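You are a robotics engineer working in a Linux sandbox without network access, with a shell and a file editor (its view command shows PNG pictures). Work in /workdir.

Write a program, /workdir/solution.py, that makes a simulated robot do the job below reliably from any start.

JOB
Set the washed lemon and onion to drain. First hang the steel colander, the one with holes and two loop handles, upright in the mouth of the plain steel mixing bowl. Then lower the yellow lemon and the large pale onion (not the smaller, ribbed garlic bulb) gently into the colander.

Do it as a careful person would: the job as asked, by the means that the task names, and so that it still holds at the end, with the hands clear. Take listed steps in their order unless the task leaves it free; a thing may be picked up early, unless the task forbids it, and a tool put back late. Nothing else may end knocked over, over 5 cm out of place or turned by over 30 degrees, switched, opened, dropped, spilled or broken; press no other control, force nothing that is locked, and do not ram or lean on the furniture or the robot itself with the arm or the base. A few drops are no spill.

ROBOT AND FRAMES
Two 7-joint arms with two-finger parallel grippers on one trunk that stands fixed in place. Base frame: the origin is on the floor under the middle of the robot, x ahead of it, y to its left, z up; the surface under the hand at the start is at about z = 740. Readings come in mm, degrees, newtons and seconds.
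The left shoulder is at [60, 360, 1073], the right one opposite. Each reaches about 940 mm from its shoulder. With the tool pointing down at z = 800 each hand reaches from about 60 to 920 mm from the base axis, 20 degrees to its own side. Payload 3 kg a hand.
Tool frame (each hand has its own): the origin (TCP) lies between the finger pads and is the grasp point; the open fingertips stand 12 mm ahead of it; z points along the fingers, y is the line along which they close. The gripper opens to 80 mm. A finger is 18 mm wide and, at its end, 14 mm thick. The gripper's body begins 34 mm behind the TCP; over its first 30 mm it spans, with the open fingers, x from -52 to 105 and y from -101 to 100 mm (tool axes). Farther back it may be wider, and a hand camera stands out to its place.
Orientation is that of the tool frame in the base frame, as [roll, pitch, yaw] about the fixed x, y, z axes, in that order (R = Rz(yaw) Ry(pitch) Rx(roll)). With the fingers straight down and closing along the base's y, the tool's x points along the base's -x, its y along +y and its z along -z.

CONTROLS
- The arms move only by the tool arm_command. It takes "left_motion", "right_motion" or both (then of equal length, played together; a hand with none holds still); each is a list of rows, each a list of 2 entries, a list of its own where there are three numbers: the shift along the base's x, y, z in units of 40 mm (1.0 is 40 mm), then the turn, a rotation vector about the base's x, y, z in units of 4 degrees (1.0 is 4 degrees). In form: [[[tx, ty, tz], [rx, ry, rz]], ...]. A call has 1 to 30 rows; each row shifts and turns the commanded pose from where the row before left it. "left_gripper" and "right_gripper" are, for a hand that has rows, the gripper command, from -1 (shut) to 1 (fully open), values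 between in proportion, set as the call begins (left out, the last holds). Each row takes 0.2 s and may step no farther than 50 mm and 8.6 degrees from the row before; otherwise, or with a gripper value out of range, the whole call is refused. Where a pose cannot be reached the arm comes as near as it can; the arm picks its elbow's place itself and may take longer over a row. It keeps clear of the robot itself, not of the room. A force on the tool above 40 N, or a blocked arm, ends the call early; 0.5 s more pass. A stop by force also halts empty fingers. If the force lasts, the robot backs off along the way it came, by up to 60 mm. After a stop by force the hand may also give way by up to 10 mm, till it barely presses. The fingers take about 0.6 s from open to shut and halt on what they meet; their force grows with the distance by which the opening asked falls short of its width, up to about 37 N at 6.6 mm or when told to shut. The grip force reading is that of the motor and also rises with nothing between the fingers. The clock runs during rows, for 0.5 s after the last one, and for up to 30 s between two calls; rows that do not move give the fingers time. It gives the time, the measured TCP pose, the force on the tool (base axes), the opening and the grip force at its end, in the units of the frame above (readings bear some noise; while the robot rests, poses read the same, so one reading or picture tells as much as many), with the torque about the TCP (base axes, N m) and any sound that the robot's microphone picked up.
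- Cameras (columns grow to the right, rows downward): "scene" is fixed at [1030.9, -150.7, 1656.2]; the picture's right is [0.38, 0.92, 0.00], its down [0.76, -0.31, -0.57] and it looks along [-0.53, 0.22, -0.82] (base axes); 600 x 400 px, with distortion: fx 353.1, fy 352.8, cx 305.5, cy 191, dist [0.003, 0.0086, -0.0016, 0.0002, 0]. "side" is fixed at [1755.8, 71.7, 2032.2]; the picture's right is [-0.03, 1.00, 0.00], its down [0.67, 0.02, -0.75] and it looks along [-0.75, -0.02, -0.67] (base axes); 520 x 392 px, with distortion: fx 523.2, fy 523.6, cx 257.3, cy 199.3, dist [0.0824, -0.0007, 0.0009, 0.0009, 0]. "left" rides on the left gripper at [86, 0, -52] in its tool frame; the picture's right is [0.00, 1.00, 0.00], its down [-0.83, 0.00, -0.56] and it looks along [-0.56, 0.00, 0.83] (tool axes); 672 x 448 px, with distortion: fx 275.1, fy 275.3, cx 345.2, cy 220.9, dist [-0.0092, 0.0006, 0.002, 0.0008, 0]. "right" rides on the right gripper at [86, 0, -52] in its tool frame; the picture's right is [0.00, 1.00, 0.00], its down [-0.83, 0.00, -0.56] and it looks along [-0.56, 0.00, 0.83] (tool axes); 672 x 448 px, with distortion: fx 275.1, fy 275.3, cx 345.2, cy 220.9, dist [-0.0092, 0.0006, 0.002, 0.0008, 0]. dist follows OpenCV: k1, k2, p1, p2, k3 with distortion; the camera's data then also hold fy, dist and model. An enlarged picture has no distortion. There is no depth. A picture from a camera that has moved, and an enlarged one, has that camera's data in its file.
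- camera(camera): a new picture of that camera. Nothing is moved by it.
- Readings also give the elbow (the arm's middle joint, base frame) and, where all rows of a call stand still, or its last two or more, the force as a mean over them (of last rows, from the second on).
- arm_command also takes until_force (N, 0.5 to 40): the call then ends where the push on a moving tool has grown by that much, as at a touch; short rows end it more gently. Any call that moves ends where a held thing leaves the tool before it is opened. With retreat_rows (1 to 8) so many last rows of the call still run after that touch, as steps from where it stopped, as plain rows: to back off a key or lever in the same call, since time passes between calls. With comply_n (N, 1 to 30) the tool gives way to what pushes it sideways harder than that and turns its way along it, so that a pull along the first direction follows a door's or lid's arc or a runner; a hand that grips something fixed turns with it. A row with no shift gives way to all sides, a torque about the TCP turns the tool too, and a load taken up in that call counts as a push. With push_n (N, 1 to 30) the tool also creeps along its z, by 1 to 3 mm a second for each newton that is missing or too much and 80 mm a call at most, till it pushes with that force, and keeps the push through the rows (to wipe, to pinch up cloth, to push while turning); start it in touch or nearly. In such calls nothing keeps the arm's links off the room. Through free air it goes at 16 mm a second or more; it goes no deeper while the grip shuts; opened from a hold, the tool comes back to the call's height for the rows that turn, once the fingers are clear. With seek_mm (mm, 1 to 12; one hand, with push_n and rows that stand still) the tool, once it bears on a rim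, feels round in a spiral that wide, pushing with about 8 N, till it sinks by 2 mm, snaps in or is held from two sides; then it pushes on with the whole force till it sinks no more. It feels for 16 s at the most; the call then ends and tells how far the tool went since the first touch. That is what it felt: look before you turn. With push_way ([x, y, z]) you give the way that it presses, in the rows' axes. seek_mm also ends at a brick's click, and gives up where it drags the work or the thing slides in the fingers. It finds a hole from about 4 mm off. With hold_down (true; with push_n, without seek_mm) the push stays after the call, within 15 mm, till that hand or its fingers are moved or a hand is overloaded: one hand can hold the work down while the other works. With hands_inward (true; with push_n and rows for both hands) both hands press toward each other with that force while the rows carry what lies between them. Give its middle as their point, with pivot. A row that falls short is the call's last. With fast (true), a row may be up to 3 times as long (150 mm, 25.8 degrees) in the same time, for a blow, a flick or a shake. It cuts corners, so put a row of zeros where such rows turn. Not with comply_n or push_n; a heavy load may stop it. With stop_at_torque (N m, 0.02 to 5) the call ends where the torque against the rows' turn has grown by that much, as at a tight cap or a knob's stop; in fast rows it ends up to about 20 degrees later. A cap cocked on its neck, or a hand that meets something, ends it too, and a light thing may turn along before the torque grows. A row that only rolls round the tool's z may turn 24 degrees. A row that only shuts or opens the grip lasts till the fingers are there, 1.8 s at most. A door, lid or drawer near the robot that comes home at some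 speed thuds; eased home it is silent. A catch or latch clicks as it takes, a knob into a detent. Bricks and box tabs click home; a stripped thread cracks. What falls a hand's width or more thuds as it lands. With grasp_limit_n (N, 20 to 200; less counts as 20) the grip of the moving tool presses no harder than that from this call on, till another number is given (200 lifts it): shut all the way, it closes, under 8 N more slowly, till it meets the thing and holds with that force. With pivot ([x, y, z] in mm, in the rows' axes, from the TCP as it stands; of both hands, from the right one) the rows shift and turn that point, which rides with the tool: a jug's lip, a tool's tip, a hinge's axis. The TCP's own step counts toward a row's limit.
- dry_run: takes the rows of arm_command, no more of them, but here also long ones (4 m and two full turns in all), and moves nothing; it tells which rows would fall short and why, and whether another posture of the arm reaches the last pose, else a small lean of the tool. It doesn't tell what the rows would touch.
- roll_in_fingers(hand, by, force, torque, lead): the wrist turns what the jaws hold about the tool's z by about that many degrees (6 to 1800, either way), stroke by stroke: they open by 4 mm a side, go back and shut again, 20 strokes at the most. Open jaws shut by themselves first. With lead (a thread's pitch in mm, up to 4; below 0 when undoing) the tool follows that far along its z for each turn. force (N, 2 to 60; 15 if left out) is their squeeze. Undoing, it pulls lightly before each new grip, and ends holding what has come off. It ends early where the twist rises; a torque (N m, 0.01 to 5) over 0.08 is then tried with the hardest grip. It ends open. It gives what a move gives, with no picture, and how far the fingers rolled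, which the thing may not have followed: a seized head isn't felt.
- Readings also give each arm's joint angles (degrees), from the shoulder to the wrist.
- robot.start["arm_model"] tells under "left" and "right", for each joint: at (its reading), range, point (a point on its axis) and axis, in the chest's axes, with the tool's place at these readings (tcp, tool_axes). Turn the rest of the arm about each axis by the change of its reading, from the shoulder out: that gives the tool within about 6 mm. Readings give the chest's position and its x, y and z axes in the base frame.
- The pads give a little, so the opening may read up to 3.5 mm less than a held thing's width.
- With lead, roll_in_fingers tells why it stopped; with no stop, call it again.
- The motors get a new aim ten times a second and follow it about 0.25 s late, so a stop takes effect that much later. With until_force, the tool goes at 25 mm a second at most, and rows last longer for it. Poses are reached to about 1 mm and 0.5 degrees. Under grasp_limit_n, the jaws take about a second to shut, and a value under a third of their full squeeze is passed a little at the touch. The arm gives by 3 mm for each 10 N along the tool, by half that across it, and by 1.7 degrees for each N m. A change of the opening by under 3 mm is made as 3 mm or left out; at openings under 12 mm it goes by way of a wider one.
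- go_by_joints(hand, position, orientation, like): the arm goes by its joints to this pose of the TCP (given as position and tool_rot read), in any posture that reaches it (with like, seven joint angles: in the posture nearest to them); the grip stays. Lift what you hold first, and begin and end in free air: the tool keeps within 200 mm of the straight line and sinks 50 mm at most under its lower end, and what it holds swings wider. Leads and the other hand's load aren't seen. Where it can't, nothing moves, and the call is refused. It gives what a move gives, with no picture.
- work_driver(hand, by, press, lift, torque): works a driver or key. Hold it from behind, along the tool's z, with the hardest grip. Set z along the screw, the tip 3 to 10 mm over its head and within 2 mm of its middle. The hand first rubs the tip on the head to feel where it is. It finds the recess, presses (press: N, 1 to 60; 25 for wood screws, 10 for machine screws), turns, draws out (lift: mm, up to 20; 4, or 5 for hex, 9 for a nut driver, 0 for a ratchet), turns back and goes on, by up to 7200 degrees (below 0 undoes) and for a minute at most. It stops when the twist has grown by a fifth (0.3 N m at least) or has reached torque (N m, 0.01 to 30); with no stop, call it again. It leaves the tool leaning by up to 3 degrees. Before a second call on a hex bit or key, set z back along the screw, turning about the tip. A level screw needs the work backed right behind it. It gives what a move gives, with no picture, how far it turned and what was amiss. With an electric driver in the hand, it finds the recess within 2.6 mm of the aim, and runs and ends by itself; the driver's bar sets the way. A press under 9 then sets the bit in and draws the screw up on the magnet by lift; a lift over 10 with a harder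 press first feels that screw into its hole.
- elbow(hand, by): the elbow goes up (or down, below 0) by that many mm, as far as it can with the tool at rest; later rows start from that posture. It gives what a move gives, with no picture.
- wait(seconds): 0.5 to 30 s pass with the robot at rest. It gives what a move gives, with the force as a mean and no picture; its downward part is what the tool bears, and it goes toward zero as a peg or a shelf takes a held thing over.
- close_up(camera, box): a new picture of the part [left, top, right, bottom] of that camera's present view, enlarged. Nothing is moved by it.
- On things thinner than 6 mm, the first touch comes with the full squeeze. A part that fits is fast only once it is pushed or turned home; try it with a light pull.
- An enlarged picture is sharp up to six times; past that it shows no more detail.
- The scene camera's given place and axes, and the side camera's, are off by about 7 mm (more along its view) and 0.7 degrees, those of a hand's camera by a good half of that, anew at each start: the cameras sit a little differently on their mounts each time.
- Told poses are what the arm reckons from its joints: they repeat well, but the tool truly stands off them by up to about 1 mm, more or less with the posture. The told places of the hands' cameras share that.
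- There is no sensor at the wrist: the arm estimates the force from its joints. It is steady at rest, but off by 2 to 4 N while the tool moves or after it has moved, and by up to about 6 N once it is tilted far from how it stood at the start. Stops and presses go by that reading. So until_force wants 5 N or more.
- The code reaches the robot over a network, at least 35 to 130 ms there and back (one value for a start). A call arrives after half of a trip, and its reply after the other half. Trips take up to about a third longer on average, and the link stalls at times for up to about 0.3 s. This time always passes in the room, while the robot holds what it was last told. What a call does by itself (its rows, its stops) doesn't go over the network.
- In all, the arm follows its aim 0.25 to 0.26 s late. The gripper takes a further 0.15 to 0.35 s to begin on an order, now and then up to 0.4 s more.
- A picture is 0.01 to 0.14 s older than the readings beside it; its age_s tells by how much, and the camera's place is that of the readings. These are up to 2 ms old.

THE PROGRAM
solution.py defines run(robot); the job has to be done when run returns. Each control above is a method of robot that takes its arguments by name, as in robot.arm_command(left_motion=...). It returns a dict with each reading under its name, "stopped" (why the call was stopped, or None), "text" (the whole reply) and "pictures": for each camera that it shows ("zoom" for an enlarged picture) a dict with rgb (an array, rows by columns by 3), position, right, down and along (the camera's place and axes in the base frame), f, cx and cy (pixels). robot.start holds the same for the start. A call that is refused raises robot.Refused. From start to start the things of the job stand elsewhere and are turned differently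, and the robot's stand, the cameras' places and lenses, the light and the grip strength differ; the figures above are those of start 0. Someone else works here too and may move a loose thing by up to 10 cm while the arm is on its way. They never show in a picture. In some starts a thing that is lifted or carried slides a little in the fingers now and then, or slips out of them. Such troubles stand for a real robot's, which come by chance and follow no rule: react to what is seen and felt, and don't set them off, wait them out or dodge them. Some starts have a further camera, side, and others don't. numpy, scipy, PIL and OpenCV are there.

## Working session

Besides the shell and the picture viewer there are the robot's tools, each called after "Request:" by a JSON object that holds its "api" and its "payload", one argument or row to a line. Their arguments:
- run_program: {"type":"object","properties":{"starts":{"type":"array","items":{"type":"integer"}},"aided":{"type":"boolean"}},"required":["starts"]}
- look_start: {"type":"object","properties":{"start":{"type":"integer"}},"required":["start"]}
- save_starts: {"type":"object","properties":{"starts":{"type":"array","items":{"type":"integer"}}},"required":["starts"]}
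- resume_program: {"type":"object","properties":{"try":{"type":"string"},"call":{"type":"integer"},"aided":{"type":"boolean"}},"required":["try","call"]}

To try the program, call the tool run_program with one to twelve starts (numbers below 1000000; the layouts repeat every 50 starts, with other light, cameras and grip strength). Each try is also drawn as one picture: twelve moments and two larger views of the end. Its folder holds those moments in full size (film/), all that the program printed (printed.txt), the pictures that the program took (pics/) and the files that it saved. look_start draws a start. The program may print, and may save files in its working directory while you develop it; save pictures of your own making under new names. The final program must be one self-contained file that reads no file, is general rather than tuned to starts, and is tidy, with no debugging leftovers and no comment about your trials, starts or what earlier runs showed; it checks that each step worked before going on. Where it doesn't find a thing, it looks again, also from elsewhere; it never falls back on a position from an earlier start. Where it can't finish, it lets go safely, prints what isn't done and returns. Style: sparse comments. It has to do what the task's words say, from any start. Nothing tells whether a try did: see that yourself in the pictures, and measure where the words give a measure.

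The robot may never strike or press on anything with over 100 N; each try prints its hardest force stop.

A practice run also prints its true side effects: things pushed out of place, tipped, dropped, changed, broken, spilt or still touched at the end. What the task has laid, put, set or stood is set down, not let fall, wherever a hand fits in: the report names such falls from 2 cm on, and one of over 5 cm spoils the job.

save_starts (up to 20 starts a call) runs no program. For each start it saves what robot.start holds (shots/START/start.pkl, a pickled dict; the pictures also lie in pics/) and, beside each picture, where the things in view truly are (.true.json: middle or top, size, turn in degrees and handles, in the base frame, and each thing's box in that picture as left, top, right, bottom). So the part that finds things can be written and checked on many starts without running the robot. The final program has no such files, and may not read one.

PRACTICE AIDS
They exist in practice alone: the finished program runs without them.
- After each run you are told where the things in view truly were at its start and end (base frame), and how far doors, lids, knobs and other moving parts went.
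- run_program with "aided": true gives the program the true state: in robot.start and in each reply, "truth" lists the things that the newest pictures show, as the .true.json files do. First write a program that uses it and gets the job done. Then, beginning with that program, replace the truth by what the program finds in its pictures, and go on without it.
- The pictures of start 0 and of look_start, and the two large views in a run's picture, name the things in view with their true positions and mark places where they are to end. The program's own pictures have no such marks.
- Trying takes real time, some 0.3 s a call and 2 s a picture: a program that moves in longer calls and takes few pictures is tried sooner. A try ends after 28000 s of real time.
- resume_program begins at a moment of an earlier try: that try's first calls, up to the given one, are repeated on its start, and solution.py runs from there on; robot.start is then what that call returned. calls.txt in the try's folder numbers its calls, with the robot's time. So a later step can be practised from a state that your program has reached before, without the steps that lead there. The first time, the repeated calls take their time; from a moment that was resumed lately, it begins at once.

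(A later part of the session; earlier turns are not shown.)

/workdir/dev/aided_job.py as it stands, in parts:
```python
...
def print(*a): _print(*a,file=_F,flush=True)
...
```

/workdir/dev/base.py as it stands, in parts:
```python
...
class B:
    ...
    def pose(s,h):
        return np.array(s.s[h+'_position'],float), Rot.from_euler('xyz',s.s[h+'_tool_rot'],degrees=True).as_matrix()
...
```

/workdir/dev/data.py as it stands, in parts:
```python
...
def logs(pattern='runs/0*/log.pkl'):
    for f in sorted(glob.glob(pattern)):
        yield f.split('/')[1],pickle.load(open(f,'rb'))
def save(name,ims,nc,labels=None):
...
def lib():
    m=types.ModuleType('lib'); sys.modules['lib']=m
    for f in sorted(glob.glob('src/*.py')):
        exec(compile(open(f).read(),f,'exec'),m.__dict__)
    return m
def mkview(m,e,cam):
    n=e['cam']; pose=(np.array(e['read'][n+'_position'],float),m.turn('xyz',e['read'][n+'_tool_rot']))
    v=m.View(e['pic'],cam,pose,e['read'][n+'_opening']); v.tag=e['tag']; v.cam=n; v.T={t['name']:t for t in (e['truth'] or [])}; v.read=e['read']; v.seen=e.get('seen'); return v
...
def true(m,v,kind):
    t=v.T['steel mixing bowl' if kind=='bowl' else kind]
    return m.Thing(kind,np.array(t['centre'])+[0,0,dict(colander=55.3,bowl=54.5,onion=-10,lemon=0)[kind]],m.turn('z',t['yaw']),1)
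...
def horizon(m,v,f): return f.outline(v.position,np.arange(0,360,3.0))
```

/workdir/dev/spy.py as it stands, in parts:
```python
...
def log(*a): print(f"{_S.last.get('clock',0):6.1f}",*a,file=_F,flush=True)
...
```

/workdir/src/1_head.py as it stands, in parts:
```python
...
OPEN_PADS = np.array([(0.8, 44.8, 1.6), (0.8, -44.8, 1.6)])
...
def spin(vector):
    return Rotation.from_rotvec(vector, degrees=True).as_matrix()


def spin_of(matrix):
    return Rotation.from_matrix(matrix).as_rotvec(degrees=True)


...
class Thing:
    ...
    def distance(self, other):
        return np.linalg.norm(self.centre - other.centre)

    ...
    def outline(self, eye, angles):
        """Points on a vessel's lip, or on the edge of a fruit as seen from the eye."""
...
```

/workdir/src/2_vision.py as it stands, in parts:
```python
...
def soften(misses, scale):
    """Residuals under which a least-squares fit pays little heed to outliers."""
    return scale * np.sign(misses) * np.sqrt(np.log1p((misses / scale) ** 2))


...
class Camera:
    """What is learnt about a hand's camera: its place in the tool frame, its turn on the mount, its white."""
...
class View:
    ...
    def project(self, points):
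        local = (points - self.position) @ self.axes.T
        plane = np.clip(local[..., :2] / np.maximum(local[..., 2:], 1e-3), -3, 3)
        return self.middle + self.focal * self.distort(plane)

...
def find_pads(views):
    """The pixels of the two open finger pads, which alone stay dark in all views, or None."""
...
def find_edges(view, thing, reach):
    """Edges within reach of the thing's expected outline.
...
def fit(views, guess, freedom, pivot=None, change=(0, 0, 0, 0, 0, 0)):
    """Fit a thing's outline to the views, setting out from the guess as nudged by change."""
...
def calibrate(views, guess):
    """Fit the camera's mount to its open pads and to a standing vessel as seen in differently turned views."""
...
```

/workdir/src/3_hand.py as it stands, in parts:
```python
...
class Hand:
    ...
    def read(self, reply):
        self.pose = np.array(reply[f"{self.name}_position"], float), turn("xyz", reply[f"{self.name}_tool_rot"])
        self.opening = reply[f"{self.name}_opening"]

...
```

View /workdir/view/a.png

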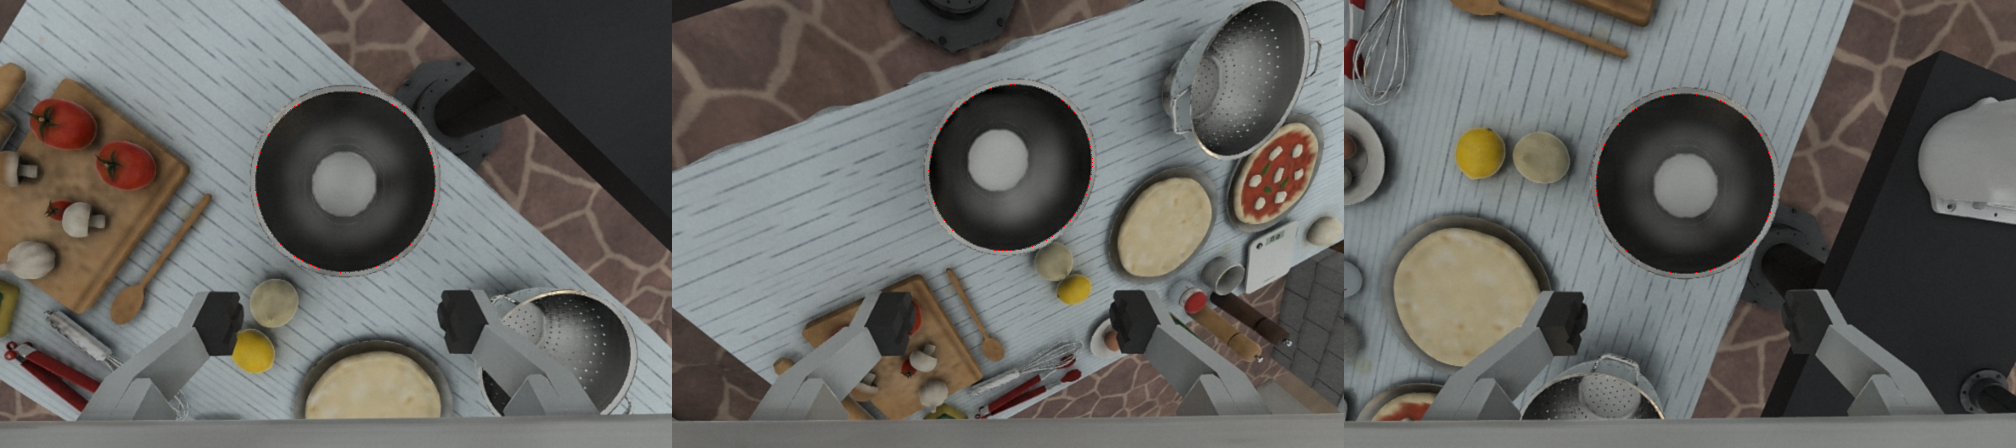

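```bash
cd /workdir && cat > dev/t_cal3.py <<'EOF'
import sys; sys.path.insert(0,'dev')
from data import *
m=lib()
np.set_printoptions(precision=1,suppress=True,linewidth=220)
name,L=next(logs('runs/012_start7/log.pkl'))
for i,e in enumerate(L[:32]):
    v=mkview(m,e,m.Camera())
    print(i,e['cam'],e['tag'],(np.array(e['pic']['position'])-v.pose[0])@v.pose[1], np.round((v.told_axes@v.pose[1]).ravel()*100,2),e['pic']['age_s'],e['pic']['position'])
print(L[4]['pic']['right'],L[4]['pic']['position'].tolist() if hasattr(L[4]['pic']['position'],'tolist') else '')
EOF
python3 dev/t_cal3.py
```

```text
0 right start [ 86.2   0.1 -51.1] [  0.  100.   -0.  -82.7   0.  -56.2 -56.2   0.   82.7] 0.037 [ 446.7 -163.5 1184.8]
1 left start [ 88.2  -0.5 -51.7] [ -0.  100.   -0.  -82.7  -0.  -56.2 -56.2  -0.   82.7] 0.027 [ 493.7  249.5 1138.6]
2 left survey [ 88.   -0.4 -51.3] [  0.  100.    0.  -82.7   0.  -56.2 -56.2   0.   82.7] 0.034 [ 497.1  220.  1259.6]
3 right survey [ 85.6   0.1 -51.6] [  0.  100.   -0.1 -82.7  -0.  -56.2 -56.2   0.1  82.7] 0.047 [ 500.5 -220.3 1259.5]
4 right ex_bowl [ 85.9   0.1 -51. ] [ -0.1 100.   -0.1 -82.7  -0.1 -56.3 -56.3   0.   82.7] 0.03 [ 462.7 -181.8 1169.8]
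5 right ex_bowl [ 85.7   0.5 -51.2] [ -0.1 100.    0.1 -82.8   0.  -56.2 -56.1  -0.1  82.7] 0.053 [ 347.  -231.4 1170.4]
6 right ex_bowl [ 86.   -0.6 -51.2] [  0.  100.   -0.1 -82.7  -0.  -56.2 -56.2   0.1  82.7] 0.044 [ 466.  -178.7 1171.6]
7 left ex_colander [ 87.   -1.  -50.9] [ -0.1 100.   -0.  -82.7  -0.  -56.2 -56.2  -0.   82.7] 0.028 [ 464.5  201.4 1185. ]
8 left ex_colander [ 88.3   0.2 -51.2] [ -0.1 100.   -0.1 -82.7  -0.2 -56.2 -56.2   0.   82.7] 0.028 [ 346.   249.7 1185.9]
9 left ex_colander [ 85.5  -1.2 -51.9] [ -0.1 100.    0.1 -82.7   0.  -56.2 -56.2  -0.2  82.7] 0.041 [ 468.3  202.6 1186.4]
10 left app_colander [ 85.5  -1.4 -51.7] [ -0.  100.    0.  -82.7  -0.  -56.3 -56.3  -0.   82.7] 0.038 [ 332.7  286.  1018.8]
11 left app_colander [ 85.8  -1.5 -51.7] [ -0.1 100.    0.  -82.7  -0.1 -56.3 -56.3  -0.1  82.7] 0.031 [351.4 286.5 927.7]
12 left ex_colander [ 87.5  -1.3 -51. ] [ -0.1 100.   -0.1 -82.7  -0.1 -56.2 -56.2   0.   82.7] 0.044 [ 467.   200.3 1183.1]
13 left ex_colander [ 88.8   0.1 -51. ] [ -0.1 100.   -0.  -82.7  -0.1 -56.2 -56.1  -0.   82.8] 0.035 [ 326.   185.5 1182.5]
14 left app_colander [ 85.7  -1.7 -51.6] [ -0.1 100.   -0.  -82.7  -0.  -56.2 -56.2  -0.   82.7] 0.028 [ 301.7  200.5 1017.3]
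15 left app_colander [ 86.   -1.7 -51.5] [ -0.1 100.    0.  -82.7  -0.1 -56.3 -56.3  -0.1  82.7] 0.045 [320.2 200.  926.3]
16 left app_colander [ 85.9  -1.7 -52.1] [ -0.  100.    0.1 -82.7   0.1 -56.2 -56.2  -0.1  82.7] 0.028 [326.6 200.7 891. ]
17 right rev_colander [ 86.7  -0.5 -50.8] [ -0.1 100.    0.  -82.7  -0.  -56.3 -56.3  -0.1  82.7] 0.054 [ 535.8 -585.8 1209.3]
18 left rev_colander [ 85.6  -2.  -51.8] [  0.1 100.    0.1 -82.7   0.1 -56.2 -56.2  -0.   82.7] 0.048 [ 368.5  -68.4 1046.2]
19 right rev_colander [ 86.6  -0.6 -50.9] [ -0.1 100.    0.  -82.7  -0.  -56.3 -56.3  -0.1  82.7] 0.044 [ 535.4 -585.9 1209.4]
20 left rev_colander [ 85.5  -1.9 -51.9] [ -0.1 100.    0.  -82.7  -0.1 -56.2 -56.2  -0.1  82.7] 0.038 [ 363.3  -67.6 1047.7]
21 right rev_colander [ 86.5  -0.5 -51. ] [ -0.1 100.    0.  -82.7  -0.  -56.3 -56.3  -0.1  82.7] 0.037 [ 535.4 -585.9 1209.4]
22 left rev_colander [ 86.   -2.  -52.4] [ -0.1 100.    0.  -82.7  -0.1 -56.2 -56.2  -0.1  82.7] 0.041 [363.2 -67.2 964.3]
23 right rev_colander [ 86.4  -0.4 -51.1] [ -0.1 100.    0.  -82.6  -0.  -56.3 -56.3  -0.1  82.6] 0.037 [ 529.6 -589.4 1209.2]
24 left rev_colander [ 85.8  -2.2 -52.3] [ -0.  100.   -0.1 -82.7  -0.1 -56.3 -56.3   0.1  82.7] 0.041 [ 356.8  -71.6 1049. ]
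25 right rev_colander [ 86.6  -0.6 -51.2] [ -0.1 100.   -0.  -82.7  -0.1 -56.2 -56.2  -0.   82.7] 0.024 [ 532.6 -587.7 1209.4]
26 left rev_colander [ 86.2  -1.3 -51.8] [ -0.  100.    0.1 -82.7   0.  -56.3 -56.3  -0.1  82.7] 0.052 [ 359.4  -68.9 1049. ]
27 right rev_colander [ 86.7  -0.5 -51.2] [ -0.1 100.    0.  -82.7  -0.1 -56.3 -56.3  -0.1  82.7] 0.028 [ 532.5 -587.7 1209.4]
28 left rev_colander [ 85.7  -1.7 -51.9] [ -0.  100.    0.1 -82.7   0.  -56.3 -56.3  -0.1  82.7] 0.055 [359.3 -68.9 965.3]
29 right rev_colander [ 86.8  -0.6 -50.9] [ -0.1 100.    0.1 -82.6  -0.  -56.3 -56.3  -0.1  82.6] 0.038 [ 529.2 -589.3 1209. ]
30 left rev_colander [ 85.8  -1.9 -51.9] [ -0.  100.   -0.  -82.7  -0.1 -56.3 -56.3  -0.   82.7] 0.032 [ 355.9  -71.6 1049.4]
31 right rev_colander [ 86.2  -0.7 -51. ] [ -0.1 100.   -0.  -82.7  -0.1 -56.2 -56.2  -0.   82.7] 0.038 [ 532.7 -586.  1209. ]
[-0.6  0.8  0. ] [462.7, -181.8, 1169.8]
```

```bash
cd /workdir && cat > dev/t_cal4.py <<'EOF'
import sys; sys.path.insert(0,'dev')
from data import *
m=lib()
from scipy.optimize import least_squares
np.set_printoptions(precision=2,suppress=True,linewidth=220)
def prep(L):
    T={}
    for e in L:
        T.update({t['name']:t for t in e['truth'] or []}); e['truth']=list(T.values())
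LAM=[-1,0,0.5,1,2]
tot=[]
for name,L in logs('runs/01[12]*/log.pkl'):
    prep(L)
    for cam in('right','left'):
        c=m.Camera()
        E=[e for e in L if e['cam']==cam]
        A=[mkview(m,e,c) for e in E]
        for v,e in zip(A,E): v.d=np.array(e['pic']['position'])-v.position; v.p0=v.pose[0].copy(); v.seen={t['name'] for t in e['truth']}
        kind='bowl' if cam=='right' else 'colander'
        V=[v for v in A if v.tag=='ex_'+kind][:3]
        pads=m.find_pads([v for v in A if v.read[cam+'_opening']>79][:5])
        m.find_pads0=m.find_pads; m.find_pads=lambda v:pads
        m.calibrate(V,true(m,V[0],kind)); m.find_pads=m.find_pads0
        tw,mo=m.spin_of(c.twist),c.mount-m.CAMERA_MOUNT
        U=[];seen=[]
        for v in A:
            if v.tag=='start' or v.pose[0][2]<950 or any(np.linalg.norm(v.pose[0]-p)<15 for p in seen): continue
            seen.append(v.pose[0])
            for k in('bowl','colander'):
                t=true(m,v,k)
                if abs(t.rise)>2 or true(m,v,'colander').rise in range(5,100) or (k=='bowl' and 5<true(m,v,'colander').rise<100): continue
                f=m.fit([v],t,m.ROUGH); e=m.find_edges(v,f,3)
                if f.score>.8 and e[3]>.7 and f.distance(t)<12: U.append((v,t,e))
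        out=[]
        for lam in LAM:
            for v in A: v.pose=(v.p0+lam*v.d,v.pose[1])
            def res(x):
                c.twist=m.spin(x[:3]); c.mount=m.CAMERA_MOUNT+x[3:6]; v=V[0]
                return np.concatenate([m.soften(((v.project(t.outline(v.position,e[0]))-e[1])*e[2]).sum(1),1.0) for v,t,e in U]+[3*(v.project(v.pose[0]+m.OPEN_PADS@v.pose[1].T)-pads).ravel()])
            r=least_squares(res,np.r_[tw,mo]); out.append(np.sqrt((r.fun**2).mean()))
            if lam==1: x1=r.x
            if lam==0: x0=r.x
        tot.append(out); print(name,cam,len(U),np.array(out),'online',tw,'lam0',x0[:3],'lam1',x1[:3])
print(np.mean(tot,0))
EOF
python3 dev/t_cal4.py
```

```text
011_start2 right 6 [0.4  0.33 0.32 0.35 0.44] online [ 0.18 -0.24  0.23] lam0 [ 0.18 -0.12  0.25] lam1 [ 0.29 -0.14  0.28]
011_start2 left 7 [0.68 0.28 0.32 0.54 0.88] online [ 0.07 -0.09 -0.07] lam0 [ 0.05 -0.12 -0.05] lam1 [ 0.    0.06 -0.29]
012_start0 right 5 [0.4  0.26 0.21 0.2  0.32] online [-0.03 -0.2   0.09] lam0 [-0.02 -0.09 -0.05] lam1 [ 0.03 -0.16 -0.03]
012_start0 left 9 [0.61 0.46 0.57 0.71 0.93] online [ 0.13 -0.69  0.24] lam0 [ 0.21 -0.53  0.13] lam1 [ 0.48 -0.42  0.08]
012_start1 right 6 [0.47 0.32 0.29 0.32 0.47] online [ 0.05 -0.45 -0.28] lam0 [-0.   -0.45 -0.32] lam1 [ 0.07 -0.4  -0.33]
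012_start1 left 7 [0.6  0.36 0.47 0.62 0.9 ] online [ 0.38 -0.34 -0.45] lam0 [ 0.35 -0.35 -0.5 ] lam1 [ 0.34 -0.5  -0.45]
012_start10 right 6 [0.61 0.46 0.4  0.38 0.47] online [-0.33  0.05  0.14] lam0 [-0.34  0.11  0.01] lam1 [-0.25  0.12  0.06]
012_start10 left 9 [0.48 0.44 0.59 0.75 1.  ] online [ 0.17 -0.61  0.1 ] lam0 [ 0.26 -0.55 -0.02] lam1 [ 0.51 -0.62  0.01]
012_start3 right 8 [0.5  0.24 0.23 0.34 0.62] online [ 0.03  0.01 -0.11] lam0 [-0.05 -0.   -0.07] lam1 [ 0.1  -0.05 -0.09]
012_start3 left 8 [0.6  0.36 0.54 0.73 0.99] online [ 0.06 -0.4   0.17] lam0 [-0.04 -0.21  0.03] lam1 [-0.17 -0.14 -0.02]
012_start4 right 4 [0.56 0.39 0.34 0.35 0.5 ] online [-0.1  -0.46  0.2 ] lam0 [-0.19 -0.44  0.21] lam1 [-0.03 -0.39  0.06]
012_start4 left 5 [0.78 0.4  0.29 0.43 0.78] online [-0.13  0.4   0.32] lam0 [-0.08  0.17  0.34] lam1 [-0.06  0.61 -0.11]
012_start5 right 5 [0.49 0.35 0.28 0.23 0.24] online [-0.12 -0.27  0.13] lam0 [-0.19 -0.12 -0.  ] lam1 [-0.1  -0.17 -0.04]
012_start5 left 7 [0.57 0.26 0.34 0.51 0.8 ] online [ 0.28 -0.17 -0.  ] lam0 [ 0.26 -0.07 -0.14] lam1 [ 0.39  0.17 -0.32]
012_start6 right 7 [0.42 0.29 0.26 0.28 0.41] online [ 0.43 -0.05 -0.1 ] lam0 [ 0.35  0.1  -0.24] lam1 [ 0.46  0.01 -0.22]
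012_start6 left 8 [0.5  0.28 0.48 0.68 0.95] online [ 0.4  -0.21  0.31] lam0 [ 0.38 -0.21  0.35] lam1 [ 0.61 -0.12  0.36]
012_start7 right 6 [0.66 0.59 0.57 0.56 0.61] online [-0.01 -1.32  0.09] lam0 [-0.03 -1.29 -0.34] lam1 [ 0.01 -1.31 -0.31]
012_start7 left 11 [0.65 0.37 0.5  0.71 1.02] online [ 0.22 -0.17 -0.02] lam0 [ 0.16 -0.06 -0.07] lam1 [ 0.51 -0.18  0.02]
012_start8 right 5 [0.4  0.32 0.33 0.38 0.51] online [ 0.09  0.18 -0.41] lam0 [ 0.12  0.17 -0.37] lam1 [ 0.25  0.09 -0.38]
012_start8 left 5 [0.65 0.17 0.37 0.63 0.97] online [ 0.31  0.18 -0.16] lam0 [ 0.25  0.23 -0.21] lam1 [ 0.24  0.66 -0.64]
012_start9 right 5 [0.5  0.41 0.38 0.37 0.4 ] online [ 0.37 -0.43  0.05] lam0 [ 0.29 -0.31 -0.14] lam1 [ 0.34 -0.38 -0.09]
012_start9 left 7 [0.56 0.48 0.6  0.73 0.95] online [ 0.55 -0.28 -0.09] lam0 [ 0.56 -0.16 -0.17] lam1 [ 0.77 -0.18 -0.09]
[0.55 0.36 0.39 0.49 0.69]
```

```bash
cd /workdir && cat > dev/t_cal5.py <<'EOF'
import sys; sys.path.insert(0,'dev')
from data import *
m=lib()
np.set_printoptions(precision=1,suppress=True,linewidth=220)
def prep(L):
    T={}
    for e in L:
        T.update({t['name']:t for t in e['truth'] or []}); e['truth']=list(T.values())
ims=[]
for run in sys.argv[1:]:
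    name,L=next(logs(f'runs/{run}/log.pkl')); prep(L)
    cam='right'; c=m.Camera()
    A=[mkview(m,e,c) for e in L if e['cam']==cam]
    V=[v for v in A if v.tag=='ex_bowl'][:3]
    m.calibrate(V,true(m,V[0],'bowl')); seen=[]
    A[1].hues
    for v in A:
        if any(np.linalg.norm(v.pose[0]-p)<15 for p in seen): continue
        seen.append(v.pose[0])
        for k in('bowl','colander','onion'):
            t=true(m,v,k)
            if abs(t.rise)>2 or (k=='bowl' and 5<true(m,v,'colander').rise<100): continue
            f=m.fit([v],t,m.STANDING)
            if f.score>.6 and f.distance(t)<15:
                print(name,v.tag,k,'px',v.project(t.centre),'miss px',v.project(f.centre)-v.project(t.centre),'range',np.linalg.norm(v.position-t.centre).round(),f'{f.score:.2f}',v.read['right_joint angles'])
                if v.tag=='rev_colander' and k=='bowl':
                    x,y=v.project(t.centre).astype(int); im=cv2.resize(v.rgb[y-70:y+70,x-80:x+80],None,fx=5,fy=5,interpolation=cv2.INTER_CUBIC)
                    for th,col in((t,(0,255,0)),(f,(255,0,0))):
                        for p in v.project(horizon(m,v,th)): cv2.circle(im,tuple(np.round((p-[x-80,y-70]+.5)*5-.5).astype(int)),1,col,-1)
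                    ims.append(im)
save('a',ims[:4],2)
EOF
python3 dev/t_cal5.py 012_start7 012_start4
```

```text
012_start7 start bowl px [334.7  54.9] miss px [-1.7  1.1] range 347.0 1.00 [16.6, -8.5, 5.7, 118.8, 0.6, 69.6, 21.9]
012_start7 start colander px [663.4  71.3] miss px [-0.3 -3.5] range 502.0 0.81 [16.6, -8.5, 5.7, 118.8, 0.6, 69.6, 21.9]
012_start7 start onion px [352.6 192.5] miss px [0.4 0.2] range 485.0 1.00 [16.6, -8.5, 5.7, 118.8, 0.6, 69.6, 21.9]
012_start7 survey bowl px [372.6 121.8] miss px [-0.8 -0. ] range 426.0 1.00 [13.7, 5.9, -0.2, 92.2, 4.7, 100.8, 13.4]
012_start7 survey colander px [619.  131.7] miss px [ 0.2 -2.2] range 595.0 0.86 [13.7, 5.9, -0.2, 92.2, 4.7, 100.8, 13.4]
012_start7 survey onion px [378.7 242. ] miss px [0.4 0. ] range 536.0 1.00 [13.7, 5.9, -0.2, 92.2, 4.7, 100.8, 13.4]
012_start7 ex_bowl bowl px [346.1 185.2] miss px [-0.4 -0.3] range 332.0 1.00 [20.5, 6.3, 7.5, 105.9, -5.5, 93.6, -10.2]
012_start7 ex_bowl colander px [555.4 366.9] miss px [ 2.9 -1.3] range 504.0 0.96 [20.5, 6.3, 7.5, 105.9, -5.5, 93.6, -10.2]
012_start7 ex_bowl onion px [273.2 301.7] miss px [0.9 0.3] range 464.0 1.00 [20.5, 6.3, 7.5, 105.9, -5.5, 93.6, -10.2]
012_start7 ex_bowl bowl px [345.9 177. ] miss px [-1.1  0.2] range 357.0 1.00 [13.2, -30.0, -2.7, 143.7, 18.1, 69.0, 21.5]
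012_start7 ex_bowl colander px [579.7  87.8] miss px [-1.5 -2.6] range 560.0 0.88 [13.2, -30.0, -2.7, 143.7, 18.1, 69.0, 21.5]
012_start7 ex_bowl onion px [381.1 261.4] miss px [0.6 0.1] range 536.0 0.89 [13.2, -30.0, -2.7, 143.7, 18.1, 69.0, 21.5]
012_start7 ex_bowl bowl px [340.4 188.3] miss px [ 1.  -1.6] range 333.0 1.00 [31.1, -12.1, 8.9, 129.9, -23.8, 73.2, -60.4]
012_start7 ex_bowl onion px [196.8 157.7] miss px [1.3 0.2] range 464.0 1.00 [31.1, -12.1, 8.9, 129.9, -23.8, 73.2, -60.4]
012_start7 rev_colander bowl px [338.4 171.5] miss px [ 2.4 -1.4] range 565.0 0.65 [31.2, -12.3, -50.5, 108.2, 12.7, 91.9, -118.8]
012_start7 rev_colander onion px [238.2 139.5] miss px [ 2.  -1.1] range 651.0 1.00 [31.2, -12.3, -50.5, 108.2, 12.7, 91.9, -118.8]
012_start7 ex_colander onion px [269.9 293.9] miss px [1.  0.3] range 495.0 1.00 [39.3, 4.7, -10.7, 103.3, -4.3, 97.7, -11.4]
012_start7 ex_colander onion px [372.4 259.2] miss px [ 0.5 -0. ] range 553.0 0.89 [30.6, -32.4, -16.9, 141.6, 10.0, 70.2, 29.4]
012_start7 ex_lemon onion px [369.8 120.3] miss px [-1.2 -1.1] range 341.0 1.00 [31.9, 38.5, -16.5, 68.1, 3.7, 83.0, -14.8]
012_start7 ex_lemon onion px [295.  125.9] miss px [-0.9  1. ] range 342.0 1.00 [26.4, 25.7, -18.5, 90.6, 28.4, 68.2, 20.9]
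012_start7 app_lemon onion px [450.6 110. ] miss px [-1.9 -3.1] range 210.0 1.00 [27.7, 58.1, -9.7, 54.8, -0.6, 75.6, -47.8]
012_start7 app_lemon onion px [498.1 143.9] miss px [-1.8 -4.1] range 153.0 0.97 [26.9, 60.4, -9.3, 60.2, -0.8, 67.9, -47.9]
012_start7 app_lemon onion px [582.6 203.6] miss px [-3.8 -5.4] range 111.0 1.00 [26.1, 64.0, -8.8, 61.9, -1.0, 62.5, -47.8]
012_start7 ex_colander onion px [271.6 291. ] miss px [ 1.  -0.2] range 481.0 1.00 [43.6, 7.0, -15.9, 102.1, -3.5, 96.7, -12.3]
012_start7 ex_onion onion px [346.9 189.4] miss px [-0.2 -0.9] range 344.0 1.00 [36.6, 35.5, -21.3, 74.8, 5.2, 88.4, -16.8]
012_start7 ex_onion onion px [341.1 180.3] miss px [-0.7 -0.5] range 364.0 1.00 [35.8, 10.2, -26.2, 113.0, 26.3, 61.0, 18.5]
012_start7 app_onion onion px [344.  179.2] miss px [-1.7  1.8] range 205.0 1.00 [16.4, 61.1, -19.4, 55.5, 41.5, 96.7, 35.4]
012_start7 app_onion onion px [345.8 229.2] miss px [-2.2  1.2] range 150.0 1.00 [21.7, 59.0, -20.4, 67.6, 43.8, 88.3, 31.9]
012_start7 app_onion onion px [348.8 317.2] miss px [-2.4  0.3] range 111.0 0.94 [24.5, 58.7, -19.0, 74.7, 45.1, 81.6, 30.1]
012_start4 start bowl px [386.3  22.5] miss px [-0.6  1.5] range 274.0 1.00 [5.5, 0.4, 4.9, 118.0, 0.0, 61.5, 10.5]
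012_start4 start onion px [396.9 197.8] miss px [ 0.1 -0.9] range 412.0 1.00 [5.5, 0.4, 4.9, 118.0, 0.0, 61.5, 10.5]
012_start4 survey bowl px [338.8 152.2] miss px [0.2 0.3] range 410.0 1.00 [6.6, 5.8, 7.5, 92.4, 3.9, 100.5, 14.3]
012_start4 survey colander px [626.1 166.8] miss px [ 0.7 -0.4] range 584.0 0.89 [6.6, 5.8, 7.5, 92.4, 3.9, 100.5, 14.3]
012_start4 survey onion px [362.7 262.8] miss px [ 0.4 -0.2] range 536.0 1.00 [6.6, 5.8, 7.5, 92.4, 3.9, 100.5, 14.3]
012_start4 ex_bowl bowl px [346.5 182.5] miss px [-0.   0.1] range 332.0 1.00 [9.7, 10.6, 11.3, 98.6, -6.6, 96.6, -9.5]
012_start4 ex_bowl colander px [612.4 363.8] miss px [ 2.1 -0.3] range 540.0 0.85 [9.7, 10.6, 11.3, 98.6, -6.6, 96.6, -9.5]
012_start4 ex_bowl onion px [301.3 309.6] miss px [ 0.5 -0.2] range 463.0 1.00 [9.7, 10.6, 11.3, 98.6, -6.6, 96.6, -9.5]
012_start4 ex_bowl bowl px [340.9 176.7] miss px [0.3 0.2] range 354.0 1.00 [1.1, -26.0, 2.1, 138.9, 20.2, 69.8, 20.6]
012_start4 ex_bowl colander px [615.8  37.1] miss px [-0.1 -1. ] range 582.0 0.97 [1.1, -26.0, 2.1, 138.9, 20.2, 69.8, 20.6]
012_start4 ex_bowl onion px [397.7 247.4] miss px [ 0.4 -0.4] range 532.0 0.86 [1.1, -26.0, 2.1, 138.9, 20.2, 69.8, 20.6]
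012_start4 ex_bowl bowl px [346.  185.8] miss px [-0.3 -0.1] range 332.0 1.00 [18.1, -8.6, 13.6, 124.5, -23.5, 74.3, -61.7]
012_start4 ex_bowl colander px [272.6 481.8] miss px [-0.1  0.4] range 540.0 0.79 [18.1, -8.6, 13.6, 124.5, -23.5, 74.3, -61.7]
012_start4 ex_bowl onion px [203.5 186.3] miss px [0.7 0.3] range 463.0 1.00 [18.1, -8.6, 13.6, 124.5, -23.5, 74.3, -61.7]
012_start4 rev_colander bowl px [342.9 171.7] miss px [ 0.2 -0.7] range 551.0 0.67 [8.9, 4.5, -38.2, 94.5, 22.5, 98.2, -129.5]
012_start4 rev_colander onion px [244.6 145. ] miss px [ 0.2 -0.6] range 649.0 1.00 [8.9, 4.5, -38.2, 94.5, 22.5, 98.2, -129.5]
012_start4 ex_colander onion px [298.9 305.3] miss px [ 0.9 -0.4] range 484.0 1.00 [30.6, 9.5, -11.0, 97.0, -3.5, 99.0, -11.9]
012_start4 ex_lemon onion px [410.  65.] miss px [-0.3 -0.1] range 330.0 1.00 [23.8, 45.5, -15.3, 55.8, 4.2, 80.8, -13.9]
012_start4 ex_lemon onion px [269.4  64.6] miss px [0.1 1.1] range 330.0 1.00 [13.5, 44.1, -13.7, 60.5, 28.4, 78.3, 26.0]
012_start4 app_lemon onion px [600.4  22.2] miss px [-1.7 -1.8] range 185.0 1.00 [13.0, 52.4, -4.7, 69.0, 17.8, 48.5, -50.1]
012_start4 rev_lemon onion px [220.1  87.4] miss px [0.5 0.4] range 290.0 1.00 [14.2, -0.8, 1.9, 147.9, -8.2, 15.9, -105.5]
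012_start4 rev_lemon onion px [126.2  85.9] miss px [-0.4  0.3] range 227.0 0.81 [17.4, 13.3, -3.6, 147.2, -19.4, 2.4, -95.9]
012_start4 ex_onion onion px [348.2 185. ] miss px [ 0.1 -0.2] range 335.0 1.00 [17.4, 42.5, 1.0, 60.0, -6.7, 94.6, -10.9]
012_start4 ex_onion onion px [341.4 184. ] miss px [-0.3 -0.2] range 356.0 1.00 [9.2, 13.4, -2.2, 106.9, 21.5, 62.1, 22.4]
012_start4 app_onion onion px [340.3 185. ] miss px [-0.9  0.4] range 199.0 1.00 [28.5, 63.5, 1.8, 48.8, -30.2, 93.8, -45.5]
012_start4 app_onion onion px [338.8 240.5] miss px [-0.5 -0.1] range 140.0 1.00 [25.6, 60.5, 1.4, 62.2, -31.3, 83.5, -42.6]
012_start4 app_onion onion px [334.8 340.7] miss px [-2.2 -0.4] range 103.0 1.00 [23.4, 60.4, 0.7, 69.3, -32.5, 76.4, -41.0]
```

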